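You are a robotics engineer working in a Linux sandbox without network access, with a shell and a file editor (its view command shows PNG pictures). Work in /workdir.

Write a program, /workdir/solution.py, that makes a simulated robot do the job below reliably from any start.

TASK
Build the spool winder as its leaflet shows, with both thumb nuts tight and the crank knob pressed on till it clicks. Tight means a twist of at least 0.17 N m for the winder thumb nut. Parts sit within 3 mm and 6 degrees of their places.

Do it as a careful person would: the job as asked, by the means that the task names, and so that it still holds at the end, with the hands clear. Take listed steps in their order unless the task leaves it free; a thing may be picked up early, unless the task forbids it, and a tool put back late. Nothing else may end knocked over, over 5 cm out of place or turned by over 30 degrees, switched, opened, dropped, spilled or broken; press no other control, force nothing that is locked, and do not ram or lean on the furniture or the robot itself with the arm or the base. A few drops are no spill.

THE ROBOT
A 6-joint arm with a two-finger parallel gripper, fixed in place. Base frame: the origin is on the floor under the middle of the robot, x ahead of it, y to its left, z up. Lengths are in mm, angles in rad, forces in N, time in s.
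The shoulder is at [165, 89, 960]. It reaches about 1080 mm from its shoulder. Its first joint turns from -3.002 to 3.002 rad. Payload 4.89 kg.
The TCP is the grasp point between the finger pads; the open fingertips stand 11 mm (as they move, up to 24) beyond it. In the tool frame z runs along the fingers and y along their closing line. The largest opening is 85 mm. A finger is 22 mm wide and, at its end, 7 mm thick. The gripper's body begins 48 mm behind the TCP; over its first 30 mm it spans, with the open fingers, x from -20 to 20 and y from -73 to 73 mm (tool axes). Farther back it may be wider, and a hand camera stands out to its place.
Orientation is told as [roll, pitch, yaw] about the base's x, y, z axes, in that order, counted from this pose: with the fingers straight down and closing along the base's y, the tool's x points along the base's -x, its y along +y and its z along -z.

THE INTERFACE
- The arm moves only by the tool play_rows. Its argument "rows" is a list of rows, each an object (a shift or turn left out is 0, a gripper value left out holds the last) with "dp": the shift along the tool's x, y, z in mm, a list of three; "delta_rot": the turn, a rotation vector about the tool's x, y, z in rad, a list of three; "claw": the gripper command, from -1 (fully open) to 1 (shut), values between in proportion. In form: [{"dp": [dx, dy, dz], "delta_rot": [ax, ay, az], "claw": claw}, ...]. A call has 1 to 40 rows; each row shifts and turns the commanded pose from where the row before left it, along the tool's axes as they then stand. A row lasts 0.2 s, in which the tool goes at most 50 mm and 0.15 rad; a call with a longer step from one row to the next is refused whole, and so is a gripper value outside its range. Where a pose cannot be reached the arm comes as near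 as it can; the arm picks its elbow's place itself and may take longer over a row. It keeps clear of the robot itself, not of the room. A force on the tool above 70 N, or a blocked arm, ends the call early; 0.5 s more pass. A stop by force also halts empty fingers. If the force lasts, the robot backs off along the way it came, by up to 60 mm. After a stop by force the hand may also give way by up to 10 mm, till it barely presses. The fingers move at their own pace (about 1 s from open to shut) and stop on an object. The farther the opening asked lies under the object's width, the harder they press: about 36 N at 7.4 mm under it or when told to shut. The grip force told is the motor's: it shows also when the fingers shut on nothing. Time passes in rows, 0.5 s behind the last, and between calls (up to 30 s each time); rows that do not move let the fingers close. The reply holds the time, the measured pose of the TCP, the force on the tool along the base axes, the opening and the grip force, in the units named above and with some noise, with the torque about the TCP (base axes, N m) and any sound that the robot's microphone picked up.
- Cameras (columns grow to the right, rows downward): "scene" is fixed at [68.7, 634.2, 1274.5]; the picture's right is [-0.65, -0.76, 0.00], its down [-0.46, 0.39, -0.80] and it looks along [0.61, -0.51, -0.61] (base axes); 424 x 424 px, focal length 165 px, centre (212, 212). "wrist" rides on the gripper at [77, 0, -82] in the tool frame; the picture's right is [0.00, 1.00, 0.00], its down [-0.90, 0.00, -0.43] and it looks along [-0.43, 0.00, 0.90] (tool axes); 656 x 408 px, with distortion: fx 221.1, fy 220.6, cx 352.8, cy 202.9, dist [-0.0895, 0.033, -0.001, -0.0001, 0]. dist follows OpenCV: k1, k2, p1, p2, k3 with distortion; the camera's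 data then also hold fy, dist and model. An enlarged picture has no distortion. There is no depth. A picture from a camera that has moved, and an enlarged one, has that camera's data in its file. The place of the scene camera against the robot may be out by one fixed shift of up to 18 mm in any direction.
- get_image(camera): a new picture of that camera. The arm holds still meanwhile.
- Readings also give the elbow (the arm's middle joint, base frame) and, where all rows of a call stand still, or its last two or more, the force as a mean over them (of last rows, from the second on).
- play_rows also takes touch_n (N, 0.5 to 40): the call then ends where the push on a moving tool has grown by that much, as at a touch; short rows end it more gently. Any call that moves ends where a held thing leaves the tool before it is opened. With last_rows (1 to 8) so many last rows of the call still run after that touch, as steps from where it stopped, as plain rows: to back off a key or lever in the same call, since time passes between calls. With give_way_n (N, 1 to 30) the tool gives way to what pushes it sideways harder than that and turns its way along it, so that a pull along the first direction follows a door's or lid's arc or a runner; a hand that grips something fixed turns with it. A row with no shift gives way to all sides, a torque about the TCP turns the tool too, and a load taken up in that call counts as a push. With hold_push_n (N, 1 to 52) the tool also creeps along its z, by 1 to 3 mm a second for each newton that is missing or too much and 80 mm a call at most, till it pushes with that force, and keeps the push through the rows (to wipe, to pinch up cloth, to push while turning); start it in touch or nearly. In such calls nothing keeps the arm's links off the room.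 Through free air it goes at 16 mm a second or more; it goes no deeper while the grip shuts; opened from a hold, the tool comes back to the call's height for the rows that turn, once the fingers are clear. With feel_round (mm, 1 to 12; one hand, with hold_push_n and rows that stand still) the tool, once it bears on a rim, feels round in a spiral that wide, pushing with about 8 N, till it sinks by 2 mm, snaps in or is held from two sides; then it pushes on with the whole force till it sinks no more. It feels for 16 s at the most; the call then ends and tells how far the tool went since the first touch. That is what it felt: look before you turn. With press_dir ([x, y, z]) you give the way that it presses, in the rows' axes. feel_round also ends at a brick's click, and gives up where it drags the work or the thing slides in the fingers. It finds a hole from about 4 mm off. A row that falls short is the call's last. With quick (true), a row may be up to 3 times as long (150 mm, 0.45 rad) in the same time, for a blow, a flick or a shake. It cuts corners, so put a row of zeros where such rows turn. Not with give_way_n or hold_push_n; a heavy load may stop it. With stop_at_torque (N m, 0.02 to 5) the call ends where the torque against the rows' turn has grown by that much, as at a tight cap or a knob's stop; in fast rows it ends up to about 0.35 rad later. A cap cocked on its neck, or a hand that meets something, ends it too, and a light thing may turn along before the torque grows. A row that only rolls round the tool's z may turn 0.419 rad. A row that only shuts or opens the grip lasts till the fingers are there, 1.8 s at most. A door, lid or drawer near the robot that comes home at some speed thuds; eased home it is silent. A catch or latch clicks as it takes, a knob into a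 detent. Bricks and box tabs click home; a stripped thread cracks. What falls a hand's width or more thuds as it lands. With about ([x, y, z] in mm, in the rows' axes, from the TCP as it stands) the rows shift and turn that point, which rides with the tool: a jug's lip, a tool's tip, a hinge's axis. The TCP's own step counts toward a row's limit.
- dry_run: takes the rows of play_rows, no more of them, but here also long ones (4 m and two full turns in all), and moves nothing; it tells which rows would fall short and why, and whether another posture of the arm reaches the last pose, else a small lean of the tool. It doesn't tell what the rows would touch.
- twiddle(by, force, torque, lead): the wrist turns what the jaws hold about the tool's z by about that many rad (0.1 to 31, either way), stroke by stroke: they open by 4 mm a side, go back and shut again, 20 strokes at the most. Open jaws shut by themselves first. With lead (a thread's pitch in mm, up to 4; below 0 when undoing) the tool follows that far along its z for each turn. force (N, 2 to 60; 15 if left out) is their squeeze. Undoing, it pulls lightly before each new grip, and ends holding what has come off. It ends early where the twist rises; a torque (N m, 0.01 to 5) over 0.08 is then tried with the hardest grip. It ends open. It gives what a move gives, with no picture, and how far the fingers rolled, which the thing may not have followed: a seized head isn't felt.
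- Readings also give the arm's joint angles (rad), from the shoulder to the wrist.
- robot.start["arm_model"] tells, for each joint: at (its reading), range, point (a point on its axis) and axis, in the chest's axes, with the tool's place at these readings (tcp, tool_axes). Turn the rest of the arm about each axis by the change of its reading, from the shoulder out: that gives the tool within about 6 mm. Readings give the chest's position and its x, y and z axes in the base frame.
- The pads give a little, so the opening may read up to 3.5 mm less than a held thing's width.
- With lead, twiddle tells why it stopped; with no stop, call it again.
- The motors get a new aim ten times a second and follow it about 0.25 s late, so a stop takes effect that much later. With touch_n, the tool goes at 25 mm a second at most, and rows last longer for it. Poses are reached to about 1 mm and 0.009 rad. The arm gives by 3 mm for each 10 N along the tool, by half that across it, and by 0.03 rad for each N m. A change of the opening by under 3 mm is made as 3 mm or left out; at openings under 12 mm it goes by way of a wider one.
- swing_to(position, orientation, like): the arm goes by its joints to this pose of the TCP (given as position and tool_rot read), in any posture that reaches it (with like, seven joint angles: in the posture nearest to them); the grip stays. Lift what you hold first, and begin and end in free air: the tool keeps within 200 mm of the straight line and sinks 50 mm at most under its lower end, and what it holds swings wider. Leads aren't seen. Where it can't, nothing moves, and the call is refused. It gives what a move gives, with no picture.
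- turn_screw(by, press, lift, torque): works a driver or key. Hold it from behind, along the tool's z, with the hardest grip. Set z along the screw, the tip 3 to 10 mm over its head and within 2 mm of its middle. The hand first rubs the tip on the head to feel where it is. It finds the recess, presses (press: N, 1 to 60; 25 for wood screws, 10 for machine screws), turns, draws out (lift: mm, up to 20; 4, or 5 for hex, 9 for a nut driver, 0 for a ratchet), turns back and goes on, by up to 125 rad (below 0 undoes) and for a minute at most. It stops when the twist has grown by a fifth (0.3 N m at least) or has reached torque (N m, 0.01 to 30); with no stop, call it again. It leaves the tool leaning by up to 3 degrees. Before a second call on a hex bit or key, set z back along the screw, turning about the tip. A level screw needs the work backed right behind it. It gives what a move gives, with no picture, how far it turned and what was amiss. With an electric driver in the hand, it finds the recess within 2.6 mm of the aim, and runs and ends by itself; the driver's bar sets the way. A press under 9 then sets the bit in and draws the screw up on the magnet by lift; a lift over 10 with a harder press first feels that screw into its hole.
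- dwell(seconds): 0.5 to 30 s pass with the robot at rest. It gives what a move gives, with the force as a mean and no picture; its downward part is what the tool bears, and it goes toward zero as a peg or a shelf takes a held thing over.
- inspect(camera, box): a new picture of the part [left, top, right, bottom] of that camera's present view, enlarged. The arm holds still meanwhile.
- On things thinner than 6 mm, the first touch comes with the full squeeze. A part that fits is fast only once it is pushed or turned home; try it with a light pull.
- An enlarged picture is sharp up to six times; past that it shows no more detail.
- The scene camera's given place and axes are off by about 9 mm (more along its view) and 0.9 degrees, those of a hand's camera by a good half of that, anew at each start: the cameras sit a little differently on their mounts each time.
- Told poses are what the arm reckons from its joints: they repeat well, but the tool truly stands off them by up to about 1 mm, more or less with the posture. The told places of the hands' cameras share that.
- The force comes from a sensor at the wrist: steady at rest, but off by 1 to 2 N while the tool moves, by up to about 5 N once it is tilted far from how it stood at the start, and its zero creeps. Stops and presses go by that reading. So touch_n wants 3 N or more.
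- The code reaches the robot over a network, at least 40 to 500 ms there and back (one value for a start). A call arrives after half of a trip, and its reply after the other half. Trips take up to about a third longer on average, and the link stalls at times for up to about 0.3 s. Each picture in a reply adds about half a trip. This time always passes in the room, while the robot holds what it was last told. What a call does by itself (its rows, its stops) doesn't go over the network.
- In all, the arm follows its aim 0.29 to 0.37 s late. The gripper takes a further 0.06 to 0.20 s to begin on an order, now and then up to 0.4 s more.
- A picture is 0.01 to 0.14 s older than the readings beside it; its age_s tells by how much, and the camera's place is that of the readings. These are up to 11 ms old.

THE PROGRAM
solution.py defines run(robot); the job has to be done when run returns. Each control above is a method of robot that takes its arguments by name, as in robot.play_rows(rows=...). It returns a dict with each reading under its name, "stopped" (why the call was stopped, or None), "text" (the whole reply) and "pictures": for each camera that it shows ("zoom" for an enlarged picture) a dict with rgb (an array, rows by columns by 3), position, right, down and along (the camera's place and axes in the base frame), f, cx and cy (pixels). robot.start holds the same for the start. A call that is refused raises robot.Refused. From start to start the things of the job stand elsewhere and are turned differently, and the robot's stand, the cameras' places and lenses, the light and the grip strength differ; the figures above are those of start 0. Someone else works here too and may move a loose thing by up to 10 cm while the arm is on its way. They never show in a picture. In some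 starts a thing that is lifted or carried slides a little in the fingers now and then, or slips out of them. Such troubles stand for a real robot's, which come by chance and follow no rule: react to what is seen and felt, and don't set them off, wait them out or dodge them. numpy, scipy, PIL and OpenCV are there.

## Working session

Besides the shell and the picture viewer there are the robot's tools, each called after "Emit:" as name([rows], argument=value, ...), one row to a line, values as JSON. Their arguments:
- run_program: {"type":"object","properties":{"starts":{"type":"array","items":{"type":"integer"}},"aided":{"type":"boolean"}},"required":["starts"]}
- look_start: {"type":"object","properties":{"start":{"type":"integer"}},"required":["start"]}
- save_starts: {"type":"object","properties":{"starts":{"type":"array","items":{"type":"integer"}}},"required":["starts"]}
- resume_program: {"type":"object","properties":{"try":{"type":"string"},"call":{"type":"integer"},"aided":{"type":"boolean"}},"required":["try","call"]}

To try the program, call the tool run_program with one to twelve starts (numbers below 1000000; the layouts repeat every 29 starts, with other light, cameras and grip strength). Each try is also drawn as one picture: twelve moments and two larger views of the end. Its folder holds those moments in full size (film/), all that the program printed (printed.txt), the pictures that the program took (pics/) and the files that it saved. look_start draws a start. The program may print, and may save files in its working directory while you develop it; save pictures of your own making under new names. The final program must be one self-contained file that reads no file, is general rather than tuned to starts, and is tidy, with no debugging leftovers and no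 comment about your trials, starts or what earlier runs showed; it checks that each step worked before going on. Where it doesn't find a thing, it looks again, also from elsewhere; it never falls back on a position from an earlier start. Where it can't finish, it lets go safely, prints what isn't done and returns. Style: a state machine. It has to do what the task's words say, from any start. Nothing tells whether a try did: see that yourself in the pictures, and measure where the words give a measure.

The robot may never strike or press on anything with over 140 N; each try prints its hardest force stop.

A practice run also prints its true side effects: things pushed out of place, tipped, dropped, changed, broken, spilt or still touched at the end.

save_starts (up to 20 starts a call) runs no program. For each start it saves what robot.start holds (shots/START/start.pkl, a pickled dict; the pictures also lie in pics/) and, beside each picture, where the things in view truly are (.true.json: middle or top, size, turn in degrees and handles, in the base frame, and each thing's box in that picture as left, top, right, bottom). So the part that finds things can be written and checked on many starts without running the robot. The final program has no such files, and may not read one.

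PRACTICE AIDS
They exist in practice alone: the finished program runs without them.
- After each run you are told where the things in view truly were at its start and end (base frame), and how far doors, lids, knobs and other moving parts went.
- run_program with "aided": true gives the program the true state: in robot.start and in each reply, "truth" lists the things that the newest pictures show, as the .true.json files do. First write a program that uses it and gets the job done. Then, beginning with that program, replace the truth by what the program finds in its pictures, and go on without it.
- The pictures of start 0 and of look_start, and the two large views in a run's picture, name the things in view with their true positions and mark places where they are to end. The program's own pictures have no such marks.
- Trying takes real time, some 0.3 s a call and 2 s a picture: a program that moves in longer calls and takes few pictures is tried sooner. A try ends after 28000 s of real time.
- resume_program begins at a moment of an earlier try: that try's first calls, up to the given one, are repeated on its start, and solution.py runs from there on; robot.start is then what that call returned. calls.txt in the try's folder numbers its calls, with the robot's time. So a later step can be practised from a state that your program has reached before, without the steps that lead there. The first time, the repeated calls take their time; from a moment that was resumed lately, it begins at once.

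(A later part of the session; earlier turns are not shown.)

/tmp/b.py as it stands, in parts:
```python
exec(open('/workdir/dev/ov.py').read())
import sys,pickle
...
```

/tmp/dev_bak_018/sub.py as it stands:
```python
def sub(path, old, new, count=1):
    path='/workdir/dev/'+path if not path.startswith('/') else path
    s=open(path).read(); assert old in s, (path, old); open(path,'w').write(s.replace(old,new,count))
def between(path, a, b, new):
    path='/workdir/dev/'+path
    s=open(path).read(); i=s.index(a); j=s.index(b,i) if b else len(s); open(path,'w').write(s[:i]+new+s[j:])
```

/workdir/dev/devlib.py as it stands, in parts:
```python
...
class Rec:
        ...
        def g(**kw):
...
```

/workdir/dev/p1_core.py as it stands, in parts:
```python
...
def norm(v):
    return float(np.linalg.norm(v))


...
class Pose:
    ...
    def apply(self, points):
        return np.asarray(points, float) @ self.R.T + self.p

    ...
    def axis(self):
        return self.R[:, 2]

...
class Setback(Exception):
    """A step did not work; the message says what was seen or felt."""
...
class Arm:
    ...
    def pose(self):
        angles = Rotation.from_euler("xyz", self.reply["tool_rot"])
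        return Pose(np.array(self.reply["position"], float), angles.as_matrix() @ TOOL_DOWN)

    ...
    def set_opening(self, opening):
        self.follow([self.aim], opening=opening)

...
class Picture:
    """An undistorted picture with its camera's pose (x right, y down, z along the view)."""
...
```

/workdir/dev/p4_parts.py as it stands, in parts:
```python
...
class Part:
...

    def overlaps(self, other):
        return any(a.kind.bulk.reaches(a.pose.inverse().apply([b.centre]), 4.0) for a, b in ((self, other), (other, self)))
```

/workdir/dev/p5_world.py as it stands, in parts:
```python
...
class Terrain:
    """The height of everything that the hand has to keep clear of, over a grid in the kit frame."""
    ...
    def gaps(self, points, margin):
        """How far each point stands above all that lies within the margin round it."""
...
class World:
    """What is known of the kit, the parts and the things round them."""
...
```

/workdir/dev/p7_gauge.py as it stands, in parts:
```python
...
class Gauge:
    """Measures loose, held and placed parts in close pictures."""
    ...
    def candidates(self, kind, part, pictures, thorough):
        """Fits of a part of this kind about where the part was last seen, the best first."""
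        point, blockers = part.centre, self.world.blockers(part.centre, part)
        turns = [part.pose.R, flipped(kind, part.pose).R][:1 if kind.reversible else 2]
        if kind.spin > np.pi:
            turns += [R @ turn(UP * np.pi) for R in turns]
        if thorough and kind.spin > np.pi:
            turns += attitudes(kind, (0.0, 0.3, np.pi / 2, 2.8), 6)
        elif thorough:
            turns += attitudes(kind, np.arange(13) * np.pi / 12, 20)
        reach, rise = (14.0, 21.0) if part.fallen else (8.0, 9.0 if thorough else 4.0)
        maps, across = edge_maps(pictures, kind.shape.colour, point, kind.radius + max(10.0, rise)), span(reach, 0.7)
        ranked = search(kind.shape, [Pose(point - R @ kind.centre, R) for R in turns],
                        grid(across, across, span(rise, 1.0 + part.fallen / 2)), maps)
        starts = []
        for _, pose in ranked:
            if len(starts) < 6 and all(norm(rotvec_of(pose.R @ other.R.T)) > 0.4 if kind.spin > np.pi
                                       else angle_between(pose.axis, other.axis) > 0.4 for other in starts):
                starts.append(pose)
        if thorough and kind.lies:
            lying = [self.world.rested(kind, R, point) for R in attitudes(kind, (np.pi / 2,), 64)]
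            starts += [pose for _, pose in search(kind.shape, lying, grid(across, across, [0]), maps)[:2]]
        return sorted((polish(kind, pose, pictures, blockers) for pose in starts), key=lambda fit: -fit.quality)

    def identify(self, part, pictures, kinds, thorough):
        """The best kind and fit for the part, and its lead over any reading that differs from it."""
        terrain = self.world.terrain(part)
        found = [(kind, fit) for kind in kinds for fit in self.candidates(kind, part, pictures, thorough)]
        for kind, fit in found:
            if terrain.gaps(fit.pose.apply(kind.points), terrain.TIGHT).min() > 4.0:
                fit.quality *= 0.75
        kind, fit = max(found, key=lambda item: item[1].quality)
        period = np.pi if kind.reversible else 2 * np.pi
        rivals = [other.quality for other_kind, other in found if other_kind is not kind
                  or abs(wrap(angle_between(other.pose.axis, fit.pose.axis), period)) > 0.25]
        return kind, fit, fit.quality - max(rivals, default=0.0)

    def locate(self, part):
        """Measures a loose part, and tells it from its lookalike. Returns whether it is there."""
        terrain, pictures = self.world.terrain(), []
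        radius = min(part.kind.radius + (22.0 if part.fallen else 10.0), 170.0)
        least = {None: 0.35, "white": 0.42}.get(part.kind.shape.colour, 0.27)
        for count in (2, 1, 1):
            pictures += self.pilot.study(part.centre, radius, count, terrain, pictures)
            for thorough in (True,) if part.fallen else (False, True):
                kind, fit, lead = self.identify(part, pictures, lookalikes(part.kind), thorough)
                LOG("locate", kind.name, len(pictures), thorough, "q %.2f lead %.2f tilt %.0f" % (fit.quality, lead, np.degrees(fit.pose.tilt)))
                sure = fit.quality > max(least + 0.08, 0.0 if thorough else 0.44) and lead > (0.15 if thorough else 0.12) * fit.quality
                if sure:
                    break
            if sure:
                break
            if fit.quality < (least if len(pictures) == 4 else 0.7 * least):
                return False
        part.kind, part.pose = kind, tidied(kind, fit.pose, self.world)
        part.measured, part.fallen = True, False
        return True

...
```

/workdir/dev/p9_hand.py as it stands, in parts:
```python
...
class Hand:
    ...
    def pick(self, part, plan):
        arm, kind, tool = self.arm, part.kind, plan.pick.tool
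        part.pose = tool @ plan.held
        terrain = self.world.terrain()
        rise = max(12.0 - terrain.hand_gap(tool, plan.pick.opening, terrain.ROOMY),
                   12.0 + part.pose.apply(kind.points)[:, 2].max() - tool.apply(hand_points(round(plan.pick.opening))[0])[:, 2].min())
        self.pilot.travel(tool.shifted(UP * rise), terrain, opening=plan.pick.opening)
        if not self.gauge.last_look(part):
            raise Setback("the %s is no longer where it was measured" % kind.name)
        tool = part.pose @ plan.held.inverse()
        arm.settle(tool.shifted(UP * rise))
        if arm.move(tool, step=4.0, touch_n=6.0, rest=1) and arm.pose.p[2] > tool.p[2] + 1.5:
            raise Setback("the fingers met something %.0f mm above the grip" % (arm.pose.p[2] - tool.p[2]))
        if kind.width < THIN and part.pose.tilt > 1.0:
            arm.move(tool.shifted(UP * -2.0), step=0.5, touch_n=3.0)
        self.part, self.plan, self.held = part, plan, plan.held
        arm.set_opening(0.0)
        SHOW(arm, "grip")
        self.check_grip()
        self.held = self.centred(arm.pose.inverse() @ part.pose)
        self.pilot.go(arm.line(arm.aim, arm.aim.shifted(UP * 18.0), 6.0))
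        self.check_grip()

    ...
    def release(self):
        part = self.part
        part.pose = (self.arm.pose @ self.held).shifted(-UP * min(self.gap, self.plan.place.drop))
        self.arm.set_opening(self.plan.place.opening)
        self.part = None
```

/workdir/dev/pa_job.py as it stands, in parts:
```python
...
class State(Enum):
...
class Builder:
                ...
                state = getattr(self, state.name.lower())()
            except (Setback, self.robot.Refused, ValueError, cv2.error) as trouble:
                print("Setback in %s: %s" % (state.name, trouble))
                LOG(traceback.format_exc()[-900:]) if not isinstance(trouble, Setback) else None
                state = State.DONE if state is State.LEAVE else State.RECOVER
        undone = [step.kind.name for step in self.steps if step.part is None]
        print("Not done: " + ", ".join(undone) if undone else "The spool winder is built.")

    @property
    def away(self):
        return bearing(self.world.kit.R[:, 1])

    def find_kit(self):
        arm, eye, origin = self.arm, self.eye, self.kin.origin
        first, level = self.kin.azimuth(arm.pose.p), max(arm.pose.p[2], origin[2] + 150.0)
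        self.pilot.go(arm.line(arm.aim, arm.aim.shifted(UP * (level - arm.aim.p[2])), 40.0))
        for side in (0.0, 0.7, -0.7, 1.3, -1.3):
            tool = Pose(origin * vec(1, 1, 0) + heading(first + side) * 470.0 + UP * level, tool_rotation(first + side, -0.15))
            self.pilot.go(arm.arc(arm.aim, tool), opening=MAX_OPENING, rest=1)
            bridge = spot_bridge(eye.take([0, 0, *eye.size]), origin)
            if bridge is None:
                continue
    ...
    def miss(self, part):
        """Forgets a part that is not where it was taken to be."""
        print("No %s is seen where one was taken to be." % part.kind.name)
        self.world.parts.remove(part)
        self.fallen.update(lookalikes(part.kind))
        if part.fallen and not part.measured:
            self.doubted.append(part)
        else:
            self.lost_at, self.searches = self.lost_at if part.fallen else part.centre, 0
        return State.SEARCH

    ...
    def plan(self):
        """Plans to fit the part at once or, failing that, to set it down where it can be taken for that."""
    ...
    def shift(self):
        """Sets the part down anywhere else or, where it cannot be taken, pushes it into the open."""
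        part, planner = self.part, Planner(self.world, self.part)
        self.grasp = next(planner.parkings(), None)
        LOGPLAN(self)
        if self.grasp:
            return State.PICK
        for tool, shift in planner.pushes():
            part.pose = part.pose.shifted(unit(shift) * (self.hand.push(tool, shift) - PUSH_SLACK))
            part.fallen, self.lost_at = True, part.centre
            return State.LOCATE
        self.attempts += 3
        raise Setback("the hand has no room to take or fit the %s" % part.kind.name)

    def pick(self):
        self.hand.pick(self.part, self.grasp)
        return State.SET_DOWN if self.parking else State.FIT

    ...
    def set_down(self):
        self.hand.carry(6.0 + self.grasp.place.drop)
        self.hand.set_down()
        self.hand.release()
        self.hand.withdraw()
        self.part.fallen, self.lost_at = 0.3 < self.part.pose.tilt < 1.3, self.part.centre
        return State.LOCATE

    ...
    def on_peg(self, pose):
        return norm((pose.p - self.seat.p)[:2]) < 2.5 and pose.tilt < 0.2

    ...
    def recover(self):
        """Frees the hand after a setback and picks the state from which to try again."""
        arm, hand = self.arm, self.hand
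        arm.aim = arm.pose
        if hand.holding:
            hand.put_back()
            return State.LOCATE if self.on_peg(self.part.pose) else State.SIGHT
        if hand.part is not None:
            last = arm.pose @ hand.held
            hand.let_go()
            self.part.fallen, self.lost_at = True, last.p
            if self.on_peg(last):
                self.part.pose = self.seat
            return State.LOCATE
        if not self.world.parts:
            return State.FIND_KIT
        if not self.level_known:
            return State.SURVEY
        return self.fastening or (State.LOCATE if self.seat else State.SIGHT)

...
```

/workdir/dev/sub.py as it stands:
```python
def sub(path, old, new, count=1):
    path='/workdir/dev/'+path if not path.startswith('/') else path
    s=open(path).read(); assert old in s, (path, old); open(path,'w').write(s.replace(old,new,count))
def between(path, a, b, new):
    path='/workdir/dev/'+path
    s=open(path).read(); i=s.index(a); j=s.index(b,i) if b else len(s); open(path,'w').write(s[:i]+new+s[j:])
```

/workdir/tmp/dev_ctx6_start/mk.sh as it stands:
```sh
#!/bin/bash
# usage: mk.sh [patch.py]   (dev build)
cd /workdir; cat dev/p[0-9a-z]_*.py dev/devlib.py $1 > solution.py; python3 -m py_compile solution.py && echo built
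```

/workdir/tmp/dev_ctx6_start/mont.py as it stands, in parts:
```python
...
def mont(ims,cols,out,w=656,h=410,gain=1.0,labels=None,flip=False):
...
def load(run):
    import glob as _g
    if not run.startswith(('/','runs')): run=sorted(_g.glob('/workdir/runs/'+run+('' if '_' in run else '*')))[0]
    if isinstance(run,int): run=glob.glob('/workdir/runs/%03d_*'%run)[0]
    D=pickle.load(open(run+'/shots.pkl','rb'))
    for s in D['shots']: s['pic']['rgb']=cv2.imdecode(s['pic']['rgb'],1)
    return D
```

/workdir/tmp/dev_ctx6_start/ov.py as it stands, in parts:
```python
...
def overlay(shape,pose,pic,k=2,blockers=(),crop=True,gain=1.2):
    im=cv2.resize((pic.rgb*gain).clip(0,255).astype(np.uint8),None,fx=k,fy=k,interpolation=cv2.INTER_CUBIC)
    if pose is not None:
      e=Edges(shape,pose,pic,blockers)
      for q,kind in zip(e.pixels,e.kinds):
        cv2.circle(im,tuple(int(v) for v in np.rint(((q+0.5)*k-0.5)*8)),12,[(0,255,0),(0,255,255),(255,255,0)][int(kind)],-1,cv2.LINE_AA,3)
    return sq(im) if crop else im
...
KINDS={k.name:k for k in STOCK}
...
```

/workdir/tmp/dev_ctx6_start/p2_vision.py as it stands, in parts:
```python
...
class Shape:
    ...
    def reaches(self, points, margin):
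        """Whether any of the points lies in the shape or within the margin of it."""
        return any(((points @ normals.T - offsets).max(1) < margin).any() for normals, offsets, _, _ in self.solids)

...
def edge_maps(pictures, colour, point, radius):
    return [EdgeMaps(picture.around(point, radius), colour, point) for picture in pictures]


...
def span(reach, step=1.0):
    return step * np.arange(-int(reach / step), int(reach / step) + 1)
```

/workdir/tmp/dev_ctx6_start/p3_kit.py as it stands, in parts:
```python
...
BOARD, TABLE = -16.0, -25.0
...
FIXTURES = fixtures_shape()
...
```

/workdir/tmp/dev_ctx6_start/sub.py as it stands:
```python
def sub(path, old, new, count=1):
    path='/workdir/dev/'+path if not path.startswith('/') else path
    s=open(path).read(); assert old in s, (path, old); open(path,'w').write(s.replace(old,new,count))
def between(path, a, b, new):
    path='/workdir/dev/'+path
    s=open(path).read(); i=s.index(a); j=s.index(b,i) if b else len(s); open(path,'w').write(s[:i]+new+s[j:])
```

View /tmp/v.png

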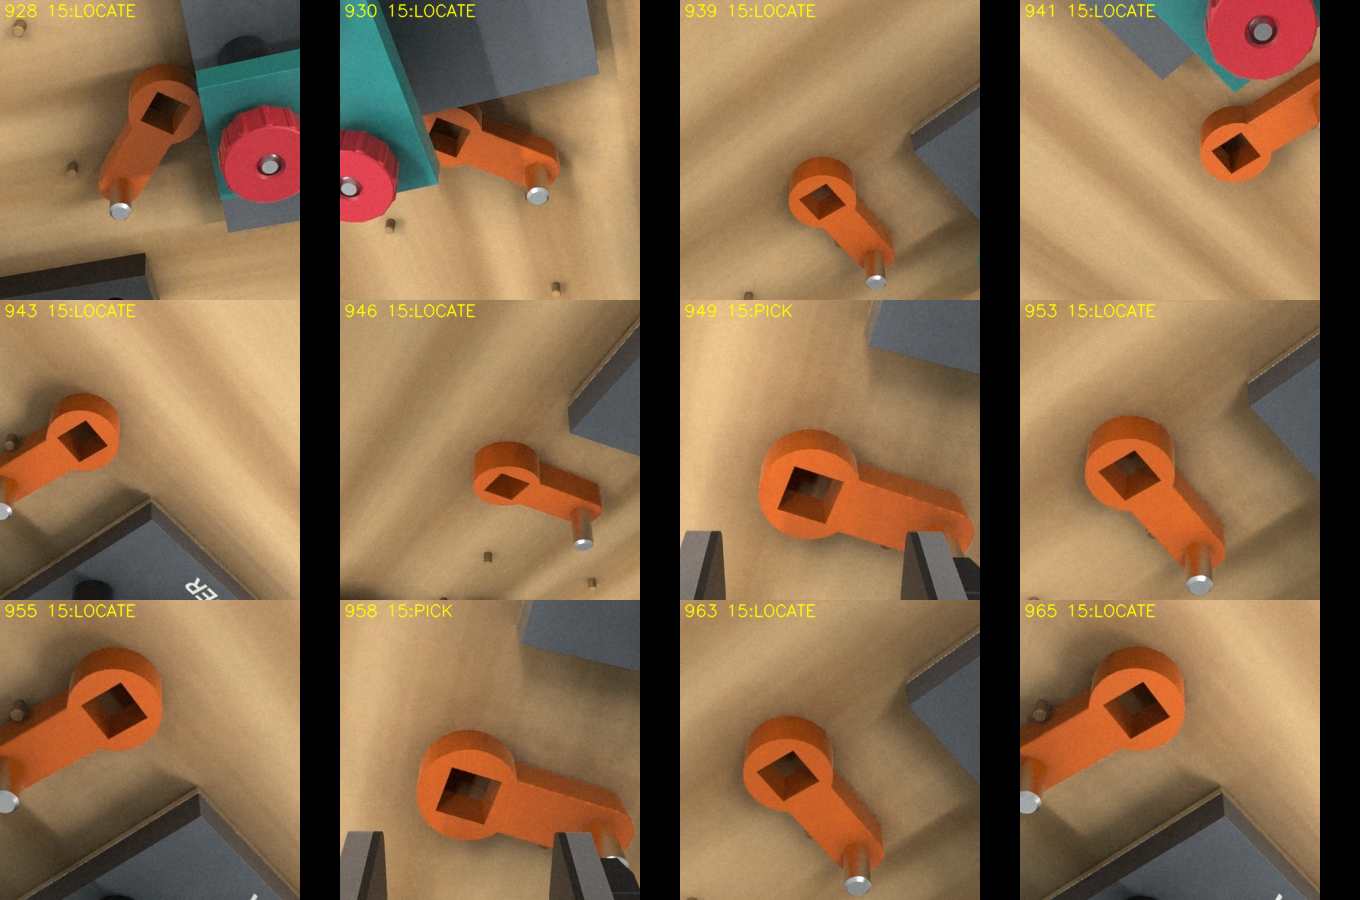

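```bash
cd /workdir; cp -r dev tmp/dev_ctx7_start; cat > /tmp/e.py <<'E'
import sys; sys.path.insert(0,'/workdir/dev')
from sub import *
sub('p4_parts.py','''    def overlaps(self, other):''','''    @property
    def leeway(self):
        """How far from its last known place the part may be."""
        return np.clip(8.0 + 0.5 * self.kind.radius, 18.0, 32.0) if self.fallen else 8.0

    def overlaps(self, other):''')
sub('p7_gauge.py','''        reach, rise = (14.0, 21.0) if part.fallen else (8.0, 9.0 if thorough else 4.0)
        maps, across = edge_maps(pictures, kind.shape.colour, point, kind.radius + max(10.0, rise)), span(reach, 0.7)
''','''        rise, across = 21.0 if part.fallen else 9.0 if thorough else 4.0, span(part.leeway, 0.7 + 0.2 * part.fallen)
        maps = edge_maps(pictures, kind.shape.colour, point, kind.radius + part.leeway + 3.0)
''')
sub('p7_gauge.py','''    def identify(self, part, pictures, kinds, thorough):
        """The best kind and fit for the part, and its lead over any reading that differs from it."""
        terrain = self.world.terrain(part)
        found = [(kind, fit) for kind in kinds for fit in self.candidates(kind, part, pictures, thorough)]
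        for kind, fit in found:
            if terrain.gaps(fit.pose.apply(kind.points), terrain.TIGHT).min() > 4.0:
                fit.quality *= 0.75
''','''    def identify(self, part, pictures, kinds, thorough):
        """The best kind and fit for the part, and its lead over any reading that differs from it.

        A fit counts less where it is half hidden, floats, is sunk in the kit or shows another part.
        """
        terrain, twins = self.world.terrain(part), [other for other in self.world.parts if other.kind in kinds and other is not part]
        found = [(kind, fit) for kind in kinds for fit in self.candidates(kind, part, pictures, thorough)]
        for kind, fit in found:
            points = fit.pose.apply(kind.points)
            fit.quality *= np.sqrt(min(fit.share / 0.75, 1.0))
            if terrain.gaps(points, terrain.TIGHT).min() > 4.0:
                fit.quality *= 0.75
            if (fit.pose.tilt > 0.3 and FIXTURES.reaches(terrain.back.apply(points), -1.6)
                    or any(norm(other.centre - fit.pose.apply(kind.centre)) < 0.4 * kind.width for other in twins)):
                fit.quality *= 0.5
''')
sub('p7_gauge.py','''        radius = min(part.kind.radius + (22.0 if part.fallen else 10.0), 170.0)
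''','''        radius = min(part.kind.radius + 1.25 * part.leeway, 170.0)
''')
sub('p9_hand.py','''        part.pose = tool @ plan.held
        terrain = self.world.terrain()''','''        part.pose, part.fallen = tool @ plan.held, True
        terrain = self.world.terrain()''')
sub('p9_hand.py','''        self.arm.set_opening(self.plan.place.opening)
        self.part = None''','''        part.fallen = part.pose.tilt > 0.3
        self.arm.set_opening(self.plan.place.opening)
        self.part = None''')
sub('pa_job.py','''        self.hand.pick(self.part, self.grasp)
''','''        self.lost_at = self.part.centre
        self.hand.pick(self.part, self.grasp)
''')
sub('pa_job.py','''        self.part.fallen, self.lost_at = 0.3 < self.part.pose.tilt < 1.3, self.part.centre
''','''        self.lost_at = self.part.centre
''')
sub('pa_job.py','''            self.part.fallen, self.lost_at = True, last.p
            if self.on_peg(last):
                self.part.pose = self.seat
            return State.LOCATE
''','''            self.lost_at = last.p
            if self.on_peg(last):
                self.part.pose = self.seat
            return State.LOCATE if norm((last.p - self.part.pose.p)[:2]) < 60.0 else self.miss(self.part)
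''')
sub('pa_job.py','''        """Forgets a part that is not where it was taken to be."""
        print("No %s is seen where one was taken to be." % part.kind.name)
''','''        """Forgets a part that is not where it was taken to be."""
        print("Looking for a missing %s." % part.kind.name)
''')
sub('pa_job.py','''        self.attempts += 3
        raise Setback("the hand has no room''','''        if self.detours % 4 == 3:
            self.doubted.append(part)
            return self.miss(part)
        raise Setback("the hand has no room''')
E
python3 /tmp/e.py; sed -i 's/AXLE,True)/AXLE,True)/' /tmp/b.py
cat > /tmp/c.py <<'E'
exec(open('/workdir/dev/ov.py').read())
class P: pass
def case(run,calls,name):
    D=load(run); kit=Pose(*D['kit']); m=Pose(*D['m']); S=D['states']
    i=max(k for k in range(len(S)) if S[k][1]<calls[0])
    sh=[s for s in D['shots'] if s['call'] in calls]
    pics=[Picture(s['pic'],m,D['gains'],s['op']) for s in sh]
    w=World(None,kit); w.cloths=np.full(Terrain.SIZE,TABLE,np.float32); w.parts=[Part(KINDS[n],Pose(p,R),pl) for n,p,R,pl in S[i][2]]
    part=next(p for p in w.parts if p.kind.name==name); part.fallen=True
    pl=P(); pl.world=w; pl.eye=pl.arm=None; g=Gauge(pl); t0=time.time()
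    kind,fit,lead=g.identify(part,pics,[part.kind],True)
    tr=[np.array(t['centre'],float) for s in sh for t in (s['truth'] or []) if t['name'].endswith(name)]
    print(run,calls,'q %.2f lead %.2f tilt %.0f'%(fit.quality,lead,np.degrees(fit.pose.tilt)),'prior off',(part.centre-tr[-1]).round(),'fit off',(fit.pose.apply(kind.centre)-tr[-1]).round(),'%.1fs'%(time.time()-t0))
    return overlay(kind.shape,fit.pose,pics[0],k=1)
ims=[case('026_start7',c,'guide post') for c in ([931,933],[1028,1031],[1028,1031,1034,1037],[1054,1056],[1102,1104],[1255,1257])]+[case('026_start1',c,'crank') for c in ([939,941],[953,955])]
mont(ims,4,'/tmp/v.png',340,300)
E
export OMP_NUM_THREADS=1; python3 /tmp/c.py
```

```text
026_start7 [931, 933] q 0.53 lead 0.11 tilt 90 prior off [0. 0. 1.] fit off [-1. -1.  0.] 9.5s
026_start7 [1028, 1031] q 0.61 lead 0.47 tilt 91 prior off [ 29. -16.  74.] fit off [-0. -1. -0.] 8.3s
026_start7 [1028, 1031, 1034, 1037] q 0.61 lead 0.51 tilt 91 prior off [ 29. -16.  74.] fit off [-0. -1.  0.] 16.3s
026_start7 [1054, 1056] q 0.53 lead 0.14 tilt 90 prior off [ 13. -11.   0.] fit off [-0.  0. -1.] 8.2s
026_start7 [1102, 1104] q 0.19 lead 0.01 tilt 149 prior off [-21. -10.  14.] fit off [ 2.  0. -4.] 8.4s
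026_start7 [1255, 1257] q 0.18 lead 0.01 tilt 31 prior off [-19. -10.  14.] fit off [-3. -2.  5.] 8.9s
026_start1 [939, 941] q 0.33 lead 0.22 tilt 1 prior off [-37.  -9.  -0.] fit off [-20.   3.   0.] 9.3s
026_start1 [953, 955] q 0.63 lead 0.07 tilt 0 prior off [-23.  -0.   0.] fit off [ 1. -1. -0.] 9.0s
```

View /tmp/v.png

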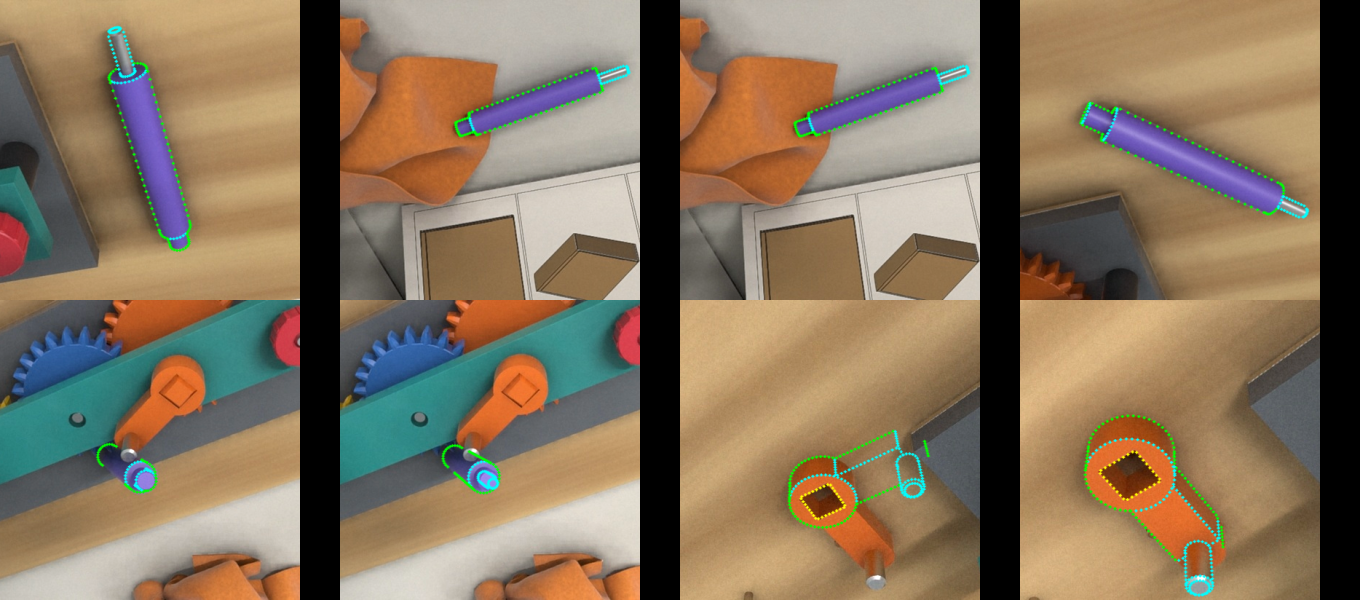

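```bash
cd /workdir; cat > /tmp/e.py <<'E'
import sys; sys.path.insert(0,'/workdir/dev')
from sub import *
sub('p7_gauge.py','''            if (fit.pose.tilt > 0.3 and FIXTURES''','''            if (abs(fit.pose.axis[2]) < 0.8 and FIXTURES''')
sub('p7_gauge.py','''                return False
        part.kind, part.pose = kind, tidied''','''                return False
            if part.fallen and fit.quality > least:
                part.kind, part.pose = kind, fit.pose
        part.kind, part.pose = kind, tidied''')
E
python3 /tmp/e.py; export OMP_NUM_THREADS=1; (python3 /tmp/b.py 0 > /tmp/b0.txt 2>&1 & python3 /tmp/b.py 1 > /tmp/b1.txt 2>&1; wait); cat /tmp/b0.txt /tmp/b1.txt | grep PHAN | sort -k8 -r | head -8 | cut -c1-130; echo;  cat /tmp/b0.txt /tmp/b1.txt | grep REAL | sort -k8 | head -8 | cut -c1-130; cat /tmp/b0.txt /tmp/b1.txt | grep -c REAL
```

```text
PHAN 026_start19 0:LOCATE 2 d 29 q 0.44 sh 0.86 tilt 90 sunk -24.3 0.11 0.05 [223. 108.  26.]
PHAN 026_start12 0:LOCATE 2 d 42 q 0.40 sh 0.76 tilt 90 sunk 0.4 0.03 0.18 [218. 122. -12.]
PHAN 026_start16 2:LOCATE 2 d 90 q 0.35 sh 0.73 tilt 93 sunk 0.7 0.05 0.50 [215. 119. -10.]
PHAN 026_start16 1:LOCATE 2 d 30 q 0.34 sh 0.98 tilt 74 sunk -20.0 0.10 0.50 [268. 108.  29.]
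PHAN 026_start16 2:LOCATE 2 d 90 q 0.34 sh 0.75 tilt 93 sunk 0.5 0.05 0.52 [216. 120.  -9.]
PHAN 026_start12 1:LOCATE 2 d 37 q 0.34 sh 0.68 tilt 90 sunk 0.3 0.24 0.03 [309. 122. -12.]
PHAN 025_start12 3:LOCATE 4 d 226 q 0.33 sh 1.00 tilt 16 sunk -178.2 0.60 0.44 0.51 0.50 [156. 329.   5.]
PHAN 026_start7 2:LOCATE 2 d 32 q 0.33 sh 0.87 tilt 91 sunk -26.4 0.24 0.07 [307. 103.  29.]

REAL 025_start16 3:LOCATE 4 d 2 q 0.40 sh 0.90 tilt 90 sunk -0.4 0.24 0.72 1.02 0.71 [116.  24.   4.]
REAL 025_start7 3:LOCATE 4 d 1 q 0.45 sh 0.90 tilt 90 sunk -0.2 0.69 0.71 1.14 0.35 [185.  61. -12.]
REAL 025_start7 2:LOCATE 4 d 1 q 0.48 sh 0.89 tilt 90 sunk -0.1 0.72 0.63 1.09 0.32 [185.  61. -12.]
REAL 026_start16 1:LOCATE 2 d 2 q 0.52 sh 1.00 tilt 91 sunk 0.7 0.53 0.54 [176. -34. -12.]
REAL 025_start16 2:LOCATE 2 d 1 q 0.53 sh 1.00 tilt 89 sunk 0.6 0.24 0.92 [137. 118. -12.]
REAL 026_start12 0:LOCATE 2 d 1 q 0.54 sh 1.00 tilt 89 sunk 1.1 0.52 0.57 [177. -36. -13.]
REAL 025_start7 2:LOCATE 4 d 1 q 0.56 sh 1.00 tilt 90 sunk -0.0 0.58 0.55 1.05 0.97 [185.  61. -12.]
REAL 025_start17 3:LOCATE 2 d 2 q 0.57 sh 1.00 tilt 0 sunk -0.1 0.69 0.58 [323. 103.  25.]
31
```

```bash
cd /workdir; cat > /tmp/e.py <<'E'
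import sys; sys.path.insert(0,'/workdir/dev')
from sub import *
sub('p7_gauge.py','''                sure = fit.quality > max(least + 0.08, 0.0 if thorough else 0.44) and lead > (0.15 if thorough else 0.12) * fit.quality
''','''                enough, margin = (least + 0.15, 0.15) if thorough else (max(least + 0.08, 0.44), 0.12)
                sure = fit.quality > enough and lead > margin * fit.quality
''')
sub('p7_gauge.py','''{None: 0.35, "white": 0.42}''','''{None: 0.37, "white": 0.42}''')
E
python3 /tmp/e.py; (cat dev/stress.py; echo "SEED=1; DROP_STEPS=range(20); DROP_P=0.45; FAST_NUTS=True") > /tmp/p.py; dev/mk.sh /tmp/p.py; cat runs/02[45]_*/log.txt | grep -E "^locate" | awk '{k=$2; if ($3 !~ /^[0-9]$/) {k=$2" "$3; $3=""; $0=$0}; if ($4=="False") print k, $6}' | sort | awk '{v=$NF; $NF=""; k=$0; n[k]++; a[k,n[k]]=v} END {for (k in n) print k, n[k], "min", a[k,1], "p10", a[k,int(n[k]/10)+1], "med", a[k,int(n[k]/2)+1]}'
```

```text
built
spacer  50 min 0.14 p10 0.18 med 0.62
spool hub  14 min 0.51 p10 0.63 med 0.64
pillar  45 min 0.11 p10 0.34 med 0.47
thumb nut  34 min 0.38 p10 0.44 med 0.48
spindle gear  19 min 0.41 p10 0.43 med 0.51
crank gear  18 min 0.38 p10 0.44 med 0.52
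idler gear  27 min 0.10 p10 0.44 med 0.57
axle  151 min 0.13 p10 0.21 med 0.55
crank  22 min 0.50 p10 0.53 med 0.61
bridge  36 min 0.14 p10 0.18 med 0.75
guide roller  13 min 0.46 p10 0.51 med 0.55
crank knob  27 min 0.07 p10 0.37 med 0.50
double gear  21 min 0.10 p10 0.48 med 0.52
guide post  20 min 0.29 p10 0.51 med 0.61
```

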